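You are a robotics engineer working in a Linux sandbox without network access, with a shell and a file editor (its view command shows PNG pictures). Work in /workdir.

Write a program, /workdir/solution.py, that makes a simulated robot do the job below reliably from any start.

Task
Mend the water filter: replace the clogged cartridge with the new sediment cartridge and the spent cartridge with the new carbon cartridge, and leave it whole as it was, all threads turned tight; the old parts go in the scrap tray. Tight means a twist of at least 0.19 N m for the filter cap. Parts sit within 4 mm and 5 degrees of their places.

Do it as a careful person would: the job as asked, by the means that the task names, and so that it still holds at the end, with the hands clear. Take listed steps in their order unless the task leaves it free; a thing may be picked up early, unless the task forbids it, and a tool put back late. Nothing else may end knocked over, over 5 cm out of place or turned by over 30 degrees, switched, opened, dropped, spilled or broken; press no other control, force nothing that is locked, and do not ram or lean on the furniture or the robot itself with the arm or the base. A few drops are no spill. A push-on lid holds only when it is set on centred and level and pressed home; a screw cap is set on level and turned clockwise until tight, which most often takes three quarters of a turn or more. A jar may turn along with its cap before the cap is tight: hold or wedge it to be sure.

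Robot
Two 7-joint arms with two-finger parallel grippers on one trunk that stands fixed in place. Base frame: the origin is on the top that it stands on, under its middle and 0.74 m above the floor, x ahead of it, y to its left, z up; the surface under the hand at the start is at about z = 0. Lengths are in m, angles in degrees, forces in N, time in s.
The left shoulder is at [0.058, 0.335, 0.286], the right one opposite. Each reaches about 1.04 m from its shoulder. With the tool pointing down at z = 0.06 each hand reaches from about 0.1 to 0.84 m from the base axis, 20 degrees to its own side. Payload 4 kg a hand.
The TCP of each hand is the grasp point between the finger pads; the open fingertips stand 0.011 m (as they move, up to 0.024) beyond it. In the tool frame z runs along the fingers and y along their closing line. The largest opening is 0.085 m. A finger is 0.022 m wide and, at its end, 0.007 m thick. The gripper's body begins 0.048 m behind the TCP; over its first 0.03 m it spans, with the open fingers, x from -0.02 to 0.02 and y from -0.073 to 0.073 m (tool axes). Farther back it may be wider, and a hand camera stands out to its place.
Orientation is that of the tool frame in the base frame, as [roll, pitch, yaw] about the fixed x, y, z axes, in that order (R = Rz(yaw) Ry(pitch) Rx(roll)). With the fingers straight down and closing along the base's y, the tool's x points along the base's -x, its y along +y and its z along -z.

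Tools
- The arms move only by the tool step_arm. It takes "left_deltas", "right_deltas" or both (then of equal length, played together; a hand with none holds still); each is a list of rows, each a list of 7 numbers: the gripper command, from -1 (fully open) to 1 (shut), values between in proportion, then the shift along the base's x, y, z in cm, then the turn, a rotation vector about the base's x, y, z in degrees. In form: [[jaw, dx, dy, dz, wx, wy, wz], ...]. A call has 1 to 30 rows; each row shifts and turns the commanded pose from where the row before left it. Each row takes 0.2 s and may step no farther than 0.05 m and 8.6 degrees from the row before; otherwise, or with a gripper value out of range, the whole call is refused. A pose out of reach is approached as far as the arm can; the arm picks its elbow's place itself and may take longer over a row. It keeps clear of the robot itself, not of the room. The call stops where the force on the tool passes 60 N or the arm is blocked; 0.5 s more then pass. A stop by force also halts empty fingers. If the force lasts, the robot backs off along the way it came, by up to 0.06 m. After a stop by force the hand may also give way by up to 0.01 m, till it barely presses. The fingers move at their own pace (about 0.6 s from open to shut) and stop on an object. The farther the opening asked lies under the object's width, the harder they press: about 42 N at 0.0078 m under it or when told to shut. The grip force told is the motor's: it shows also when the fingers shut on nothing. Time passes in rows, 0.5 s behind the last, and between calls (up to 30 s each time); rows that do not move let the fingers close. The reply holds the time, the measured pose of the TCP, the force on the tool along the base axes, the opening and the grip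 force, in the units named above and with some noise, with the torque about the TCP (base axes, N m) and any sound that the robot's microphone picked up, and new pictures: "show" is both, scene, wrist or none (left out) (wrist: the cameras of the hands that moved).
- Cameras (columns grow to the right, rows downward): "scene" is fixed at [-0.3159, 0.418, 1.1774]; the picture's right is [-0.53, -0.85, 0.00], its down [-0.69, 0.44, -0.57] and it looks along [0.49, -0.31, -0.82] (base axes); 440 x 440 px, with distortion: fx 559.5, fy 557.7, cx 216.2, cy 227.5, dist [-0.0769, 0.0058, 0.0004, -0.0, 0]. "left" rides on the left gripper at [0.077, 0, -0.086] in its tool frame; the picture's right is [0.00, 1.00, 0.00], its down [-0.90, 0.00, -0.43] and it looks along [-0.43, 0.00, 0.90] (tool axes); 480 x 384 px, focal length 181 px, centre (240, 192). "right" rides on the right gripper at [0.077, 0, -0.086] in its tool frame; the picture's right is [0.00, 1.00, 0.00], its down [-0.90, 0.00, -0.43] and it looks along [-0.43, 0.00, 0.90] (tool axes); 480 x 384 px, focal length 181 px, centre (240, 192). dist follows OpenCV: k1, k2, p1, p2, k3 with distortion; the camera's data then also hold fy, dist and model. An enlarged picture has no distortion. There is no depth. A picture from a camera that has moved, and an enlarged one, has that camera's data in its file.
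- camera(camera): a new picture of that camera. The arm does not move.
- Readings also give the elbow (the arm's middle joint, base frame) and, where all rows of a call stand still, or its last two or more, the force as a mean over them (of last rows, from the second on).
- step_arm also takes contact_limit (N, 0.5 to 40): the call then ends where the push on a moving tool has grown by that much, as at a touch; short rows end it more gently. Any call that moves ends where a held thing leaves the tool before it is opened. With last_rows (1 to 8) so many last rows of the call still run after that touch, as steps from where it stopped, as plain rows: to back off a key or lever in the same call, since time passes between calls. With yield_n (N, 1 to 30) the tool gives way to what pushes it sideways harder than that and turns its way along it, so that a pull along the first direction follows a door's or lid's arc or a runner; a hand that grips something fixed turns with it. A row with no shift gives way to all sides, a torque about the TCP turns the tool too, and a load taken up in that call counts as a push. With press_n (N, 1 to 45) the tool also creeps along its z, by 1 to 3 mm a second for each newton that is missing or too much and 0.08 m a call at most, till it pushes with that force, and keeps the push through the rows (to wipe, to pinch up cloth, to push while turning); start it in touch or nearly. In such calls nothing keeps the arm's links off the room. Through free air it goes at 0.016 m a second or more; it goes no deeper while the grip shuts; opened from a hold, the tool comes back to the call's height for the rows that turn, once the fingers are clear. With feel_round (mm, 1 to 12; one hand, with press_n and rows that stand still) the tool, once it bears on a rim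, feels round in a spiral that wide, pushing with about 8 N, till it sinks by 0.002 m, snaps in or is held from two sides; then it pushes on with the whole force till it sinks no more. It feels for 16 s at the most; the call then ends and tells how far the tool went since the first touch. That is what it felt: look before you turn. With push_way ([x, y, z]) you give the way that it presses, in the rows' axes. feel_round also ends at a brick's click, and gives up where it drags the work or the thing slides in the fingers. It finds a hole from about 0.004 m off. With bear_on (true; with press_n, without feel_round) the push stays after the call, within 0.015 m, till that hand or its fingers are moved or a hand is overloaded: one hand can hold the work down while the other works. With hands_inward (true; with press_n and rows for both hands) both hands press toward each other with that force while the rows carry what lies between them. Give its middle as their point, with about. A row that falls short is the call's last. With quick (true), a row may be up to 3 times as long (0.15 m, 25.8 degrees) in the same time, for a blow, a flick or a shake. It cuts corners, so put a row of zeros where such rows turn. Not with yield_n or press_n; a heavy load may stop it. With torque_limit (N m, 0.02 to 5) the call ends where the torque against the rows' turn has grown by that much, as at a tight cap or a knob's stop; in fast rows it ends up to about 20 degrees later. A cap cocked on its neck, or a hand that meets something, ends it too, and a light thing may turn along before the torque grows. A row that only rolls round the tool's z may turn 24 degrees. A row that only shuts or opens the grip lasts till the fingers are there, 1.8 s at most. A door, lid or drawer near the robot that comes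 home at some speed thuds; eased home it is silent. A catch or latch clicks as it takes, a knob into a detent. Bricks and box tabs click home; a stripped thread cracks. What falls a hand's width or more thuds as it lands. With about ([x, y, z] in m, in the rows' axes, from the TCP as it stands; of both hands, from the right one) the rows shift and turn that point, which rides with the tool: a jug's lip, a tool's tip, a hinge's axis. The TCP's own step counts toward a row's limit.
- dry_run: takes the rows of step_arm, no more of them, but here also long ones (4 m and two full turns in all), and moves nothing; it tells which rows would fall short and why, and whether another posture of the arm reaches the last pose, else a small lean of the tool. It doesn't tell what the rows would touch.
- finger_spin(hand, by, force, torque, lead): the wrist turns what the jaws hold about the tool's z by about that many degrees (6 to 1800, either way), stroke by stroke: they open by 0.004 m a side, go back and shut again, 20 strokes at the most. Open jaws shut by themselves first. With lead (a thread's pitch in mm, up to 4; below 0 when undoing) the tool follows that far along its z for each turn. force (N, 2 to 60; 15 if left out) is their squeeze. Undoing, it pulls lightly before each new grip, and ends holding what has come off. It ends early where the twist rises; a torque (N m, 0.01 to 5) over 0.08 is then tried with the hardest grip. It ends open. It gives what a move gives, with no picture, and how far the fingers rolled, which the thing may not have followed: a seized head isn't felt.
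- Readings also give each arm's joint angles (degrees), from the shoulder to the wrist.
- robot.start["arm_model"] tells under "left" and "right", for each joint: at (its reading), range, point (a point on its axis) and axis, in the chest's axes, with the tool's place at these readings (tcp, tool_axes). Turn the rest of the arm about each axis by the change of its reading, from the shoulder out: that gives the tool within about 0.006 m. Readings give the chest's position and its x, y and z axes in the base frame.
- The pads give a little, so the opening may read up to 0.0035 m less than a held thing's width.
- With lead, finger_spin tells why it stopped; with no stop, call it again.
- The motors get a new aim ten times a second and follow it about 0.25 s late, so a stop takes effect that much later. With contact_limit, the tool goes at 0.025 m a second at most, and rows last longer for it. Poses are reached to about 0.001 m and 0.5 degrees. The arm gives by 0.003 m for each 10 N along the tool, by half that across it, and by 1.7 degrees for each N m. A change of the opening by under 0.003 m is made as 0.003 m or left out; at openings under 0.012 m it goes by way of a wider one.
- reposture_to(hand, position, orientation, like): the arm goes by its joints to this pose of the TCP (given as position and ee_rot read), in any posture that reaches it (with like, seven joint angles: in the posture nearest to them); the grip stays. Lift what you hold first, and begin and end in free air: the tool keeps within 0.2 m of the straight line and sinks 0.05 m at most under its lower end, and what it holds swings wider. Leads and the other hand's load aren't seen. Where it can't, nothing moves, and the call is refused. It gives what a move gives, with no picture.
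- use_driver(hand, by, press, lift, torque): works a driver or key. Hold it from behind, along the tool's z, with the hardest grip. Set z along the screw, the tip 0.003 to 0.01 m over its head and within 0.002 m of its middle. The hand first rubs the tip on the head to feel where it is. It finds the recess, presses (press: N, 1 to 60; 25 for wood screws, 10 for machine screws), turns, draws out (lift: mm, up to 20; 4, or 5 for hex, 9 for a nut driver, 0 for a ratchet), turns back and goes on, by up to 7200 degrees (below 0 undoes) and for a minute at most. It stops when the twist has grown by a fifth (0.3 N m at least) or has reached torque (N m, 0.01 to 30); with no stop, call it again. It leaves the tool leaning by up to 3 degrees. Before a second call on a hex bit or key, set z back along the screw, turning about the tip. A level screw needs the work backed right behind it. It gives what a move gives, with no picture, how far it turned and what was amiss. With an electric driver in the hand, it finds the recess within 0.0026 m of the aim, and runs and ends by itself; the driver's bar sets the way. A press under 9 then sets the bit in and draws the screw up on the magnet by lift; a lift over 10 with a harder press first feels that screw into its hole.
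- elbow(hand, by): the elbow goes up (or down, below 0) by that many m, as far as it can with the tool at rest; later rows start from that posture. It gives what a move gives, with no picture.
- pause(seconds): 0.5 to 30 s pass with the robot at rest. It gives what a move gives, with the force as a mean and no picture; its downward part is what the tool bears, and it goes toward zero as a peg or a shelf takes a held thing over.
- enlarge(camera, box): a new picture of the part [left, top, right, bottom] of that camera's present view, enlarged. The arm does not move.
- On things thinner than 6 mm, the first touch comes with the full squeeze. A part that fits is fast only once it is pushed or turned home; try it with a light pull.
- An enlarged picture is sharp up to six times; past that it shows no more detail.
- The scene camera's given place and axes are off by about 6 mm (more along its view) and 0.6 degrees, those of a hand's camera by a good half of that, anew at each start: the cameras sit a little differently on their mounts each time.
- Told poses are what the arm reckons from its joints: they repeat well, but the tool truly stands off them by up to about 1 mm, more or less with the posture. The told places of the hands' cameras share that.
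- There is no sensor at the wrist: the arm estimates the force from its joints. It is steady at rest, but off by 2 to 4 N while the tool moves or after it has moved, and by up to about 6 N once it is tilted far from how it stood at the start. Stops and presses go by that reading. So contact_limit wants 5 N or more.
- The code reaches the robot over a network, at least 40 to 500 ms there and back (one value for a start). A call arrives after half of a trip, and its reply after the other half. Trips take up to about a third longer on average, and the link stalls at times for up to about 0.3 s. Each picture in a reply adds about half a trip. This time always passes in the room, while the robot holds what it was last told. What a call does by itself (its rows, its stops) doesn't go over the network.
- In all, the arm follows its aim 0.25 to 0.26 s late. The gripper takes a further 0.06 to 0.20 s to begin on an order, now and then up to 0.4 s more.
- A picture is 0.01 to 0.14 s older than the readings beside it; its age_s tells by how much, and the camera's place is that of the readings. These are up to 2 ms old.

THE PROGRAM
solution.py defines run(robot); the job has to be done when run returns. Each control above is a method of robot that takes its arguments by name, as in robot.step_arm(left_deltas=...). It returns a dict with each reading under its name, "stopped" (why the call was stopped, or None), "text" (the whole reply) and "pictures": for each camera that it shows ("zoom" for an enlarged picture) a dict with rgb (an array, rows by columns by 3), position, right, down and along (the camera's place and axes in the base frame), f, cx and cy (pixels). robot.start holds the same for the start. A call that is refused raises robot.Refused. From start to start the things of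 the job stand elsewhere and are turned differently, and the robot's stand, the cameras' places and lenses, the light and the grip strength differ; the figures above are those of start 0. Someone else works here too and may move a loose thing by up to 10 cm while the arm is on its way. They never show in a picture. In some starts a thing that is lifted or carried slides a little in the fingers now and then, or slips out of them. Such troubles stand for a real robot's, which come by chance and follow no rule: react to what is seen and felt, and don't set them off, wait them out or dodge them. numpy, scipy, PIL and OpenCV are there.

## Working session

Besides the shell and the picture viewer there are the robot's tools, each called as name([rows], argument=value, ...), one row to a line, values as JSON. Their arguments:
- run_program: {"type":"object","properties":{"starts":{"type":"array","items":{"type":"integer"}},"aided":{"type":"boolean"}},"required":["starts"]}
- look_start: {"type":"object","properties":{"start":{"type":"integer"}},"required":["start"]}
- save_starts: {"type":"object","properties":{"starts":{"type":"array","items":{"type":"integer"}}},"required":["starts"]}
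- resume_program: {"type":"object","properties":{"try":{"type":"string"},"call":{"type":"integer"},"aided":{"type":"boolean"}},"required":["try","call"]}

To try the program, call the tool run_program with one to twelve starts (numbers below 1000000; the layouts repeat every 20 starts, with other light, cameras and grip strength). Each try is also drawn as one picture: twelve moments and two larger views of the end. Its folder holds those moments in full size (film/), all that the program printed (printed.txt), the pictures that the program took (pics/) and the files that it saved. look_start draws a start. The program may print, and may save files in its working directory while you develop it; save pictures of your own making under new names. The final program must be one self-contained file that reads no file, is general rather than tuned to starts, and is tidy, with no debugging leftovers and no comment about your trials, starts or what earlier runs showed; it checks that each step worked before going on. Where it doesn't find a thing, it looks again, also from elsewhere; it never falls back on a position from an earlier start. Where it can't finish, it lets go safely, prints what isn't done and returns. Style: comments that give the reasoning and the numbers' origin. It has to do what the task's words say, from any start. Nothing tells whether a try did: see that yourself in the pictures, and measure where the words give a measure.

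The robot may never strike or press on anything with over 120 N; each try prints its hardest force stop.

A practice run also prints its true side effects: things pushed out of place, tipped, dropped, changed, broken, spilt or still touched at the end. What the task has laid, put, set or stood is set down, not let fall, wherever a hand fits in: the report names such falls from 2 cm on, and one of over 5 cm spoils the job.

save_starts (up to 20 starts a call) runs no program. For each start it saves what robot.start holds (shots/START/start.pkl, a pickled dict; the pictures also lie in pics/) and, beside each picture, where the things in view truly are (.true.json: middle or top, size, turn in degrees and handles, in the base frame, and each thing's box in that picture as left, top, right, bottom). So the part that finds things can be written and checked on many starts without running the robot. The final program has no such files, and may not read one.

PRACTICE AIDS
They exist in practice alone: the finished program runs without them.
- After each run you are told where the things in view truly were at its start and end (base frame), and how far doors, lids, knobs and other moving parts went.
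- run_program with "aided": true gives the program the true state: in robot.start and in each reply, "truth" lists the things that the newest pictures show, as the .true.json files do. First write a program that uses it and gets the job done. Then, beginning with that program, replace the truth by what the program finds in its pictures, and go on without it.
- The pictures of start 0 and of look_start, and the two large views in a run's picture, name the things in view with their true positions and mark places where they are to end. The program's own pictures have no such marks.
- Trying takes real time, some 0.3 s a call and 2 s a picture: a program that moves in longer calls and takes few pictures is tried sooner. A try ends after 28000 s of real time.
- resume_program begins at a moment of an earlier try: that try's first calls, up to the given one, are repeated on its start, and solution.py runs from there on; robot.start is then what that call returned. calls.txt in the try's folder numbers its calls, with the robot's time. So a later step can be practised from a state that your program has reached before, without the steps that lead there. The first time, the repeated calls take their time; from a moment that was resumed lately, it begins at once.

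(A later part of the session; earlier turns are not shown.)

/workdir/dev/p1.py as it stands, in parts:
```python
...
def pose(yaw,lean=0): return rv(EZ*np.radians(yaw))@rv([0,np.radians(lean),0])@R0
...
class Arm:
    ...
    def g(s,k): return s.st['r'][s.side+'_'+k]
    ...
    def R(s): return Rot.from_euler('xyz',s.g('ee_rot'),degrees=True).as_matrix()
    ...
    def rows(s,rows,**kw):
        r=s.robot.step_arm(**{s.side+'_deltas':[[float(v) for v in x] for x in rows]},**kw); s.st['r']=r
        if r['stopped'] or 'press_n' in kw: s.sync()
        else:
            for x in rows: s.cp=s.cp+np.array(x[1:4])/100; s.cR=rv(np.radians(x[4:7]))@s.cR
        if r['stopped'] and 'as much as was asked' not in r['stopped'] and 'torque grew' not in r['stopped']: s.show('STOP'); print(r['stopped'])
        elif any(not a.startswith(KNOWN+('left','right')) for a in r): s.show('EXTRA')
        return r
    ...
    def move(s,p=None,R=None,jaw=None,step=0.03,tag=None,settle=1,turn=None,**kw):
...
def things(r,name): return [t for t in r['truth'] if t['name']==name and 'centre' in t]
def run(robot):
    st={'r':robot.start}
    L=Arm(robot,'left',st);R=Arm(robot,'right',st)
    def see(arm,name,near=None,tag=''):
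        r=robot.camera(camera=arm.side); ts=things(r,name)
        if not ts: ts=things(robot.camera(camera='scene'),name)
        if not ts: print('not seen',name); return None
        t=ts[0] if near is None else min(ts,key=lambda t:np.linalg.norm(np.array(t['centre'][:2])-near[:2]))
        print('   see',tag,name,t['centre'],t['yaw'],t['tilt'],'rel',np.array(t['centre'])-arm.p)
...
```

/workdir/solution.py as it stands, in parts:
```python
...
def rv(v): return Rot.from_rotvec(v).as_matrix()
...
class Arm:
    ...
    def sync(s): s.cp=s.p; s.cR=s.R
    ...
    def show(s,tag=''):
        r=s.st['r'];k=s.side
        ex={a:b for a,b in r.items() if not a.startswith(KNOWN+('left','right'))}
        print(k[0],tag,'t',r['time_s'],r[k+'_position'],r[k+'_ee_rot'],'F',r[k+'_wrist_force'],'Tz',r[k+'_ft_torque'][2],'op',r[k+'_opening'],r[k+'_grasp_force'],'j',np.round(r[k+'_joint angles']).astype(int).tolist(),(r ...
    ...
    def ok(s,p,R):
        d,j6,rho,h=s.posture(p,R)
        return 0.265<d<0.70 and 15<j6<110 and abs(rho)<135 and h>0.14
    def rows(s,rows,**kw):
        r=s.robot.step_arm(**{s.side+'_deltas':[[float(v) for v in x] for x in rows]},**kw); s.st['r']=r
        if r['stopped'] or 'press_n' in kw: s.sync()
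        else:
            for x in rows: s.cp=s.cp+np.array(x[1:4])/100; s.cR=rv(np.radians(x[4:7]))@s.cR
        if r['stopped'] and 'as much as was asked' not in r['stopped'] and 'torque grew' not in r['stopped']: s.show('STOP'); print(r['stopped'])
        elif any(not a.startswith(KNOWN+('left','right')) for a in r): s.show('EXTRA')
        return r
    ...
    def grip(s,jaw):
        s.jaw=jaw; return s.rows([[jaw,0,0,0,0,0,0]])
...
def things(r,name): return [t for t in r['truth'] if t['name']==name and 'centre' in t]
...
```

```bash
cd /workdir; python3 - <<'E'
s=open('dev/p1.py').read()
open('dev/lib1.py','w').write(s[:s.index('def run(robot)')])
E
cat > dev/e5.py <<'E'
import time
def run(robot):
    st={'r':robot.start}
    L=Arm(robot,'left',st);R=Arm(robot,'right',st)
    def T(tag,f):
        t=time.time(); s0=st['r']['time_s']; r=f(); print(tag,'real %.1f'%(time.time()-t),'sim',r.get('time_s',s0)-s0); return r
    a=L
    T('cam',lambda:robot.camera(camera='left'))
    T('cam',lambda:robot.camera(camera='scene'))
    T('zoom',lambda:robot.enlarge(camera='left',box=[140,112,340,272]))
    T('zoom',lambda:robot.enlarge(camera='left',box=[200,160,280,224]))
    T('dry',lambda:robot.dry_run(left_deltas=[[-1,0,0,1,0,0,0]]*10))
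    T('still',lambda:a.rows([[-1,0,0,0,0,0,0]]*20))
    T('one',lambda:a.rows([[-1,0,0,0,0,0,0]]))
    def err(tag): print(tag,((a.p-a.cp)*1000).round(1),Rot.from_matrix(a.R@a.cR.T).as_rotvec(degrees=True).round(1),st['r']['time_s'],a.g('joint angles'))
    err('start')
    T('move',lambda:a.move([0.255,0.058,0.24],pose(5),step=0.045,settle=0)); err('moved')
    a.rows([[-1,0,0,0,0,0,0]]);err('wait')
    a.rows([[-1,0,0,0,0,0,0]]*3);err('wait')
    tgt=a.cp.copy()
    for i in range(4):
        d=tgt-a.p; a.rows([[-1,*(d*100),0,0,0]]); print('  corr',(d*1000).round(1),'->',((a.p-tgt)*1000).round(1))
    for k in range(2):
      for sg in(1,-1):
        for i in range(3):
            T('turn',lambda:a.rows([[-1,0,0,0,0,0,sg*22.5]]*4)) if k==0 and i==0 else a.rows([[-1,0,0,0,0,0,sg*22.5]]*4); err('t')
    T('stroke',lambda:a.rows([[-1,0,0,0,0,0,22.5]]*12));err('s')
    T('stroke',lambda:a.rows([[-1,0,0,0,0,0,-22.5]]*12));err('s')
    for d in([0,0,-1],[0,0,1],[0.1,0,0],[0.1,0,0],[-0.1,0,0],[0,0.1,0],[0,-0.1,0],[0,0,0.1],[0,0,-0.1]):
        a.rows([[-1,*d,0,0,0]]);err(d)
E
cat dev/lib1.py dev/e5.py > solution.py
```

```text
(no output)
```

run_program(starts=[0], aided=true)

```text
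start 0: the program ran to its end; ended at 52 s after 37 calls; force stops 0; side effects: none; picture: runs/009_start0/film.png
truly, at the start (base frame, m): sediment cartridge middle [0.251, 0.265, 0.063], turned 91.0 degrees; carbon cartridge middle [0.332, 0.221, 0.063], turned 120.0 degrees; filter cap middle [0.255, 0.058, 0.146], turned -90.0 degrees; filter cap middle [0.255, -0.058, 0.146], turned -90.0 degrees; clogged cartridge middle [0.255, 0.058, 0.101], turned -90.0 degrees; spent cartridge middle [0.255, -0.058, 0.101], turned -90.0 degrees; scrap tray top [0.245, -0.29, 0.004], turned -90.0 degrees; leaflet middle [0.545, 0.035, 0.133], turned -85.0 degrees; water filter middle [0.283, 0.009, 0.068], turned -90.0 degrees; scrap tray middle [0.245, -0.29, 0.018], turned -90.0 degrees
truly, at the end (base frame, m): sediment cartridge middle [0.251, 0.265, 0.063], turned 91.0 degrees; carbon cartridge middle [0.332, 0.221, 0.063], turned 120.0 degrees; filter cap middle [0.255, 0.058, 0.146], turned -90.0 degrees; filter cap middle [0.255, -0.058, 0.146], turned -90.0 degrees; clogged cartridge middle [0.255, 0.058, 0.101], turned -90.0 degrees; spent cartridge middle [0.255, -0.058, 0.101], turned -90.0 degrees; scrap tray top [0.245, -0.29, 0.004], turned -90.0 degrees; water filter middle [0.283, 0.009, 0.068], turned -90.0 degrees; leaflet middle [0.545, 0.035, 0.133], turned -85.0 degrees; scrap tray middle [0.245, -0.29, 0.018], turned -90.0 degrees
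15.6, -58.0, 109.7, 14.8, 62.5, 104.6]
wait [-0.3  0.3 -0.1] [-0.1  0.1 -0.3] 10.4 [6.7, 15.7, -58.0, 109.7, 14.8, 62.6, 104.6]
  corr [ 0.3 -0.3  0.1] -> [-0.3  0.4 -0.1]
  corr [ 0.3 -0.4  0.1] -> [-0.1 -0.7 -0.3]
  corr [0.1 0.7 0.3] -> [ 0.7  0.1 -0.2]
  corr [-0.7 -0.1  0.2] -> [-0.2  0.7  1.1]
turn real 1.4 sim 2.0
t [-0.4 -0.5  0.2] [-0.2  0.3  0.2] 15.6 [59.4, 8.0, 6.2, 110.9, -1.3, 61.1, 32.2]
t [-0.8 -0.6  0.4] [ 0.  -0.3 -0.1] 17.5 [111.8, 14.1, 70.0, 112.4, -14.6, 63.3, -40.7]
t [-0.8  0.3 -0.2] [ 0.1 -0.2 -0. ] 19.3 [117.7, 39.2, 102.4, 112.6, -38.6, 79.9, -99.0]
turn real 1.3 sim 1.8999999999999986
t [-0.9 -0.  -0. ] [ 0.1  0.  -0.1] 21.2 [87.7, 8.7, 38.4, 111.8, -6.1, 61.5, -51.6]
t [-0.4 -0.7 -0.2] [-0.   0.  -0.3] 23.2 [35.1, 9.4, -22.1, 110.2, 4.0, 61.1, 26.5]
t [ 0.1 -0.2  0.1] [-0.1 -0.2 -0.3] 25.0 [-4.0, 34.7, -88.9, 109.3, 36.6, 73.6, 78.9]
t [-0.1  0.3  0.1] [ 0.  -0.2  0. ] 27.0 [34.0, 9.4, -23.4, 110.3, 4.4, 61.1, 25.8]
t [-0.2  0.1 -0.6] [ 0.2 -0.2  0.3] 29.0 [87.2, 8.8, 37.8, 111.9, -5.8, 61.3, -52.2]
t [-0.7 -0.2  0.4] [ 0.1 -0.2 -0. ] 30.8 [117.8, 39.3, 102.6, 112.4, -38.7, 80.1, -99.1]
t [0.  0.4 0.7] [-0.1 -0.  -0.1] 32.5 [87.3, 8.6, 38.2, 111.8, -6.1, 61.5, -51.4]
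t [-0.1  0.1 -0. ] [ 0.  -0.4 -0.3] 34.6 [34.9, 9.3, -22.5, 110.4, 4.4, 61.0, 26.1]
t [ 0.3 -0.   0.5] [-0.3  0.2 -0.3] 36.4 [-4.5, 34.7, -88.9, 109.2, 36.3, 73.4, 79.5]
stroke real 3.4 sim 4.300000000000004
s [-0.3 -0.4  0.2] [ 0.  -0.2  0.2] 40.7 [117.7, 39.3, 102.5, 112.5, -38.8, 80.0, -99.2]
stroke real 3.6 sim 4.299999999999997
s [ 0.3 -0.3 -0.2] [-0.3  0.2 -0.4] 45.0 [-4.4, 34.7, -88.8, 109.3, 36.3, 73.2, 79.6]
[0, 0, -1] [-0.2 -0.  -0.1] [-0.1  0.1 -0.1] 45.9 [-3.4, 35.0, -87.4, 110.5, 37.0, 71.8, 78.5]
[0, 0, 1] [-0.6  0.2 -0.4] [-0.1  0.2 -0.1] 46.7 [-4.2, 34.4, -88.5, 109.3, 36.0, 73.2, 79.3]
[0.1, 0, 0] [-0.4  0.4 -0.4] [-0.1  0.2 -0.1] 47.5 [-4.3, 34.5, -88.4, 109.2, 36.1, 73.3, 79.5]
[0.1, 0, 0] [-0.4 -0.1 -0.4] [-0.1  0.2 -0.1] 48.3 [-4.2, 34.6, -88.3, 109.1, 36.2, 73.3, 79.5]
[-0.1, 0, 0] [-0.5  0.4 -0.8] [-0.1  0.2 -0.1] 49.1 [-4.3, 34.5, -88.4, 109.3, 36.1, 73.3, 79.4]
[0, 0.1, 0] [-0.4 -0.7 -0.7] [-0.1  0.2 -0.1] 49.9 [-4.3, 34.5, -88.4, 109.2, 36.1, 73.3, 79.5]
[0, -0.1, 0] [-0.4  0.3 -0.7] [-0.1  0.2 -0.1] 50.7 [-4.3, 34.5, -88.4, 109.2, 36.1, 73.3, 79.5]
[0, 0, 0.1] [-0.3  0.3 -0.2] [-0.1  0.2 -0.1] 51.5 [-4.4, 34.4, -88.6, 109.1, 36.0, 73.4, 79.6]
[0, 0, -0.1] [-0.5  0.4 -0.2] [-0.   0.2 -0.1] 52.4 [-4.3, 34.5, -88.4, 109.2, 36.1, 73.3, 79.5]
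```

```bash
cd /workdir; cat $(ls -d runs/* | tail -1)/printed.txt | cut -c1-230 | head -24
```

```text
cam real 0.5 sim 0.0
cam real 0.6 sim 0.0
zoom real 0.5 sim 0.0
zoom real 0.5 sim 0.0
dry real 0.2 sim 0.0
still real 3.1 sim 5.4
one real 0.9 sim 0.7999999999999998
start [0. 0. 0.] [0. 0. 0.] 6.2 [-27.3, 22.8, -52.9, 85.0, 18.2, 81.3, 153.8]
move real 1.5 sim 2.2
moved [-0.8  0.1 -0.2] [-0.  -0.  -0.3] 8.4 [6.9, 15.7, -58.0, 109.7, 14.9, 62.6, 104.4]
wait [-0.3  0.3 -0. ] [-0.1 -0.  -0.3] 9.2 [6.7, 15.6, -58.0, 109.7, 14.8, 62.5, 104.6]
wait [-0.3  0.3 -0.1] [-0.1  0.1 -0.3] 10.4 [6.7, 15.7, -58.0, 109.7, 14.8, 62.6, 104.6]
  corr [ 0.3 -0.3  0.1] -> [-0.3  0.4 -0.1]
  corr [ 0.3 -0.4  0.1] -> [-0.1 -0.7 -0.3]
  corr [0.1 0.7 0.3] -> [ 0.7  0.1 -0.2]
  corr [-0.7 -0.1  0.2] -> [-0.2  0.7  1.1]
turn real 1.4 sim 2.0
t [-0.4 -0.5  0.2] [-0.2  0.3  0.2] 15.6 [59.4, 8.0, 6.2, 110.9, -1.3, 61.1, 32.2]
t [-0.8 -0.6  0.4] [ 0.  -0.3 -0.1] 17.5 [111.8, 14.1, 70.0, 112.4, -14.6, 63.3, -40.7]
t [-0.8  0.3 -0.2] [ 0.1 -0.2 -0. ] 19.3 [117.7, 39.2, 102.4, 112.6, -38.6, 79.9, -99.0]
turn real 1.3 sim 1.8999999999999986
t [-0.9 -0.  -0. ] [ 0.1  0.  -0.1] 21.2 [87.7, 8.7, 38.4, 111.8, -6.1, 61.5, -51.6]
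t [-0.4 -0.7 -0.2] [-0.   0.  -0.3] 23.2 [35.1, 9.4, -22.1, 110.2, 4.0, 61.1, 26.5]
t [ 0.1 -0.2  0.1] [-0.1 -0.2 -0.3] 25.0 [-4.0, 34.7, -88.9, 109.3, 36.6, 73.6, 78.9]
```

```bash
cd /workdir; cat > dev/rec.py <<'E'
import pickle as _pk, cv2 as _cv
class Rec:
    """development only: logs every picture with truth and readings"""
    def __init__(s,robot):
        s.r=robot; s.start=robot.start; s.Refused=robot.Refused; s.tag='start'; s.n=0; s.last=robot.start
        s.f=open('log.pkl','wb'); s.put(robot.start,'start')
    def put(s,r,name):
        if 'left_position' in r: s.last=r
        for k,p in r.get('pictures',{}).items():
            q=dict(p); q['rgb']=None; 
            q['png']=_cv.imencode('.webp',p['rgb'][...,::-1],[_cv.IMWRITE_WEBP_QUALITY,101])[1]
            _pk.dump(dict(n=s.n,tag=s.tag,cam=k if k!='zoom' else s.cam,zoom=k=='zoom',pic=q,truth=r.get('truth'),read={a:b for a,b in s.last.items() if a not in('pictures','text','truth','arm_model')}),s.f)
        s.f.flush()
    def __getattr__(s,name):
        def f(**kw):
            s.cam=kw.get('camera'); r=getattr(s.r,name)(**kw); s.n+=1; s.put(r,name); return r
        return f
E
python3 - <<'E'
s=open('/workdir/dev/lib1.py').read()
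s=s.replace("""        if r['stopped'] or 'press_n' in kw: s.sync()
        else:
            for x in rows: s.cp=s.cp+np.array(x[1:4])/100; s.cR=rv(np.radians(x[4:7]))@s.cR
""","""        if r['stopped'] and 'on the row' in r['stopped']: s.cp=np.array([*s.cp[:2],s.p[2]])
        elif r['stopped']: s.sync()
        else:
            for x in rows: s.cp=s.cp+np.array(x[1:4])/100; s.cR=rv(np.radians(x[4:7]))@s.cR
            if 'press_n' in kw: s.cp[2]=s.p[2]-0.0003*kw['press_n']
            elif s.jaw<0 and len(rows)>3: s.cp=s.cp+0.3*(s.p-s.cp)
""")
open('/workdir/dev/lib1.py','w').write(s)
E
cat > dev/p2.py <<'E'
def run(robot):
    robot=Rec(robot)
    st={'r':robot.start}
    L=Arm(robot,'left',st);R=Arm(robot,'right',st)
    def zoom(a,P,half,tag):
        robot.tag=tag
        c=a.p+a.R@np.array([0.077,0,-0.086]); q=a.R.T@(np.array(P)-c)
        d=q@[-0.43,0,0.903]; u=240+181.3*q[1]/d; v=192+181.3*(q@[-0.903,0,-0.43])/d
        h=int(np.clip(181.3*half/d/4,8,48))*4; w=h*5//4
        u=int(np.clip(u,w,480-w)); v=int(np.clip(v,h,384-h))
        return robot.enlarge(camera=a.side,box=[u-w,v-h,u+w,v+h])
    def see(arm,name,near=None,tag='',quiet=False):
        robot.tag=tag+':'+name
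        r=robot.camera(camera=arm.side); ts=things(r,name)
        if not ts: ts=things(robot.camera(camera='scene'),name)
        if not ts: print('not seen',name); return None
        t=ts[0] if near is None else min(ts,key=lambda t:np.linalg.norm(np.array(t['centre'][:2])-near[:2]))
        if not quiet: print('   see',tag,name,t['centre'],t['yaw'],t['tilt'],'rel',((np.array(t['centre'])-arm.p)*1000).round(1))
        return np.array(t['centre'])
    H=sorted([np.array(t['centre']) for t in things(robot.start,'filter cap')],key=lambda c:-c[1])
    def park(a):
        a.move([a.cp[0],a.cp[1],max(a.cp[2],0.3)],jaw=-1,step=0.045,settle=0); p=np.array([0.36,0.5*a.sg,0.38]); a.move(p,pose(a.az(p)+180),step=0.045,settle=0)
    class Lost(Exception): pass
    def chk(a,name):
        if a.st['r']['stopped'] or a.g('opening')<0.03:
            print('LOST',name); a.show(); robot.pause(seconds=2)
            a.move([a.cp[0],a.cp[1],0.36],jaw=-1); see(a,name,a.p,'lost'); robot.camera(camera='scene'); raise Lost
    def lift(a,z,name):
        a.move([a.cp[0],a.cp[1],z],step=0.025); chk(a,name)
    def job():
        park(R)
        L.move([0.27,0.2,0.41],pose(90),step=0.045); robot.tag='survey'; robot.camera(camera='left'); robot.camera(camera='right'); robot.camera(camera='scene')
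        L.move([0.33,0.25,0.41],pose(180),step=0.045); r=robot.camera(camera='left')
        others=[np.array(things(r,n)[0]['centre']) for n in('sediment cartridge','carbon cartridge') if things(r,n)]
        spots=[]
        mid=(H[0]+H[1])/2
        for a,h in((L,H[0]),(R,H[1])):
            az=a.az(h)
            for ph,z in((280,0.27),(160,0.21),(40,0.21)):
                a.move([h[0],h[1],z],pose(az+ph),step=0.045)
                h[:]=see(a,'filter cap',h,'calib',ph!=40); zoom(a,h+[0,0,0.01],0.05,'calibzoom')
            z=0.152
            a.move([h[0],h[1],z],jaw=-0.8)
            for k in range(6):
                a.jaw=1
                a.rows([[1,0,0,0,0,0,0]]+[[1,0,0,0.3*23.5/360,0,0,23.5]]*12)
                if k>=3:
                    a.move(a.cp+[0,0,0.004],step=0.002,contact_limit=7,tag='pulltest')
                    if not a.st['r']['stopped']: break
                a.jaw=-0.7; a.rows([[-0.7,0,0,0,0,0,0]]+[[-0.7,0,0,0,0,0,-23.5]]*12)
            a.move(a.cp+[0,0,0.045],step=0.01); chk(a,'filter cap')
            lift(a,0.24,'filter cap')
            see(a,'filter cap',a.p,'held'); zoom(a,a.p,0.05,'heldcap')
            best=None
            for x in np.arange(0.1,0.45,0.02):
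                for y in np.arange(-0.6,0.6,0.02):
                    p=np.array([x,y,0.03]); 
                    if np.hypot(x,y)<0.17 or x>mid[0]+0.04: continue
                    if abs(x-mid[0])<0.14 and abs(y-mid[1])<0.22: continue
                    if abs(x-mid[0]+0.01)<0.16 and abs(y-mid[1]+0.29)<0.17: continue
                    if any(np.hypot(*(p-o)[:2])<0.14 for o in others+spots): continue
                    Rr=pose(a.az(p)+180)
                    if not a.ok(p,Rr): continue
                    c=np.hypot(*(p-h)[:2])
                    if best is None or c<best[0]: best=(c,p,Rr)
            _,p,Rr=best; spots.append(p)
            a.move([p[0],p[1],0.24],Rr); chk(a,'filter cap')
            see(a,'filter cap',a.p,'carried')
            a.move([p[0],p[1],0.045],Rr); chk(a,'filter cap')
            a.move([p[0],p[1],0.02],step=0.004,contact_limit=6)
            a.grip(-1); a.move([p[0],p[1],0.12]); see(a,'filter cap',a.p,'parked')
            if a is L: park(a)
        tray=np.array(things(robot.start,'scrap tray')[0]['centre'])
        for h,name,dy in((H[0],'clogged cartridge',-0.045),(H[1],'spent cartridge',0.045)):
            a=R
            a.move([a.cp[0],a.cp[1],0.26],step=0.045,settle=0)
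            a.move([h[0],h[1],0.22],pose(180),step=0.045)
            h[:]=see(a,name,tag='over'); zoom(a,h+[0,0,0.045],0.045,'old')
            a.move([h[0],h[1],0.161],jaw=-0.5); a.grip(1)
            a.move(a.cp+[0,0,0.006],step=0.003,contact_limit=12,tag='pull')
            lift(a,0.32,name); see(a,name,tag='held'); zoom(a,h+[0,0,0.03],0.045,'housing')
            p=tray+[0.05,dy,0]; a.move([p[0],p[1],0.32],pose(180)); chk(a,name); see(a,name,tag='carried')
            t=see(a,'scrap tray'); tray=tray if t is None else t;p=tray+[0.05,dy,0]
            a.move([p[0],p[1],0.145]); chk(a,name); a.move([p[0],p[1],0.10],step=0.004,contact_limit=6)
            a.grip(-0.6); a.move([p[0],p[1],0.26]); see(a,name,tag='put')
        park(R)
        for h,name in((H[0],'sediment cartridge'),(H[1],'carbon cartridge')):
            c=see(L,name,tag='far')
            def plan(c):
                for lean in(0,15,25,35):
                    for a in(L,R):
                        for d in(180,150,210,120,240,90,270):
                            Rr=pose(a.az(c)+d,-lean); p=np.array([c[0],c[1],0.122-lean*0.0001])
                            if a.ok(p,Rr) and a.ok(p+[0,0,0.2],Rr): return a,p,Rr,lean
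            a,p,Rr,lean=plan(c); print('plan',a.side,p,lean)
            if a is R: park(L)
            a.move([a.cp[0],a.cp[1],max(0.3,a.cp[2])],step=0.045,settle=0)
            a.move([p[0],p[1],0.3],Rr,step=0.045,jaw=-1); see(a,name,tag='high'); a.move([p[0],p[1],0.19],Rr)
            c2=see(a,name,tag='over'); zoom(a,c2+[0,0,0.03],0.06,'new')
            if np.linalg.norm(c2-c)>0.004:
                print('MOVED',c2-c); a.move(a.cp+[0,0,0.1]); a2,p,Rr,lean=plan(c2)
                if a2 is not a: park(a); a=a2
                a.move([p[0],p[1],0.3],Rr,step=0.04);a.move([p[0],p[1],0.2],Rr)
            a.move(p,jaw=-1); see(a,name,tag='at'); a.grip(1)
            lift(a,0.32,name); see(a,name,tag='held')
            a.move([h[0],h[1],0.32],pose(a.az(h)+180,-lean)); chk(a,name); c=see(a,name,tag='carried'); zoom(a,a.p-[0,0,0.04],0.07,'heldnew')
            off=c-a.p; 
            a.move([h[0]-off[0],h[1]-off[1],0.27]); zoom(a,h+[0,0,0.035],0.045,'mouth')
            a.move(a.cp*[1,1,0]+[0,0,0.15],step=0.005,contact_limit=8,tag='in')
            a.grip(-0.5); a.move(a.cp+[0,0,0.06]); see(a,name,tag='in'); zoom(a,h+[0,0,0.045],0.045,'inserted')
            if a is R: park(a)
        for a,h,p in((L,H[0],spots[0]),(R,H[1],spots[1])):
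            a.move([a.cp[0],a.cp[1],max(0.27,a.cp[2])],step=0.045,settle=0)
            a.move([p[0],p[1],0.27],pose(a.az(p)+180),step=0.045,jaw=-1); a.move([p[0],p[1],0.1],step=0.045)
            c=see(a,'filter cap',p,'over'); zoom(a,c,0.06,'capontable')
            a.move([c[0],c[1],0.029]); a.grip(1)
            lift(a,0.24,'filter cap'); az=a.az(h)
            a.move([h[0],h[1],0.24],pose(az+320)); chk(a,'filter cap'); c=see(a,'filter cap',a.p,'carried'); zoom(a,a.p-[0,0,0.03],0.06,'capover')
            a.move([h[0],h[1],0.175],step=0.01); a.move([h[0],h[1],0.15],step=0.004,contact_limit=6,tag='set')
            for k in range(6):
                if k<3: r=a.rows([[1,0,0,0,0,0,0]]+[[1,0,0,0,0,0,-20]]*14,press_n=5,torque_limit=0.8)
                else:
                    r=a.rows([[1,0,0,0,0,0,0]]+[[1,0,0,0,0,0,-20]]*9,press_n=5,torque_limit=0.8)
                    for i in range(22):
                        r=a.rows([[1,0,0,-0.3*5/360,0,0,-5]]) ; robot.tag='tight'
                        if i>6:
                            q=robot.camera(camera=a.side) if i>10 else None
                            print('      ',1020+5*i+5,a.g('ft_torque')[2],q and [(t['centre'],t['yaw']) for t in things(q,'water filter')],q and min(things(q,'filter cap'),key=lambda t:abs(t['centre'][1]-h[1]))['yaw'])
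                        if i>=14: break
                    break
                a.show(f'turn {k}')
                if r['stopped']: break
                a.jaw=-0.7; a.rows([[-0.7,0,0,0.15,0,0,0]]+[[-0.7,0,0,0,0,0,20]]*14); a.jaw=1
            a.grip(-1); a.move(a.cp+[0,0,0.06]); see(a,'filter cap',h,'done'); zoom(a,h,0.05,'closed'); park(a)
    try: job()
    except Lost: pass
E
cat dev/lib1.py dev/rec.py dev/p2.py > solution.py
```

```text
(no output)
```

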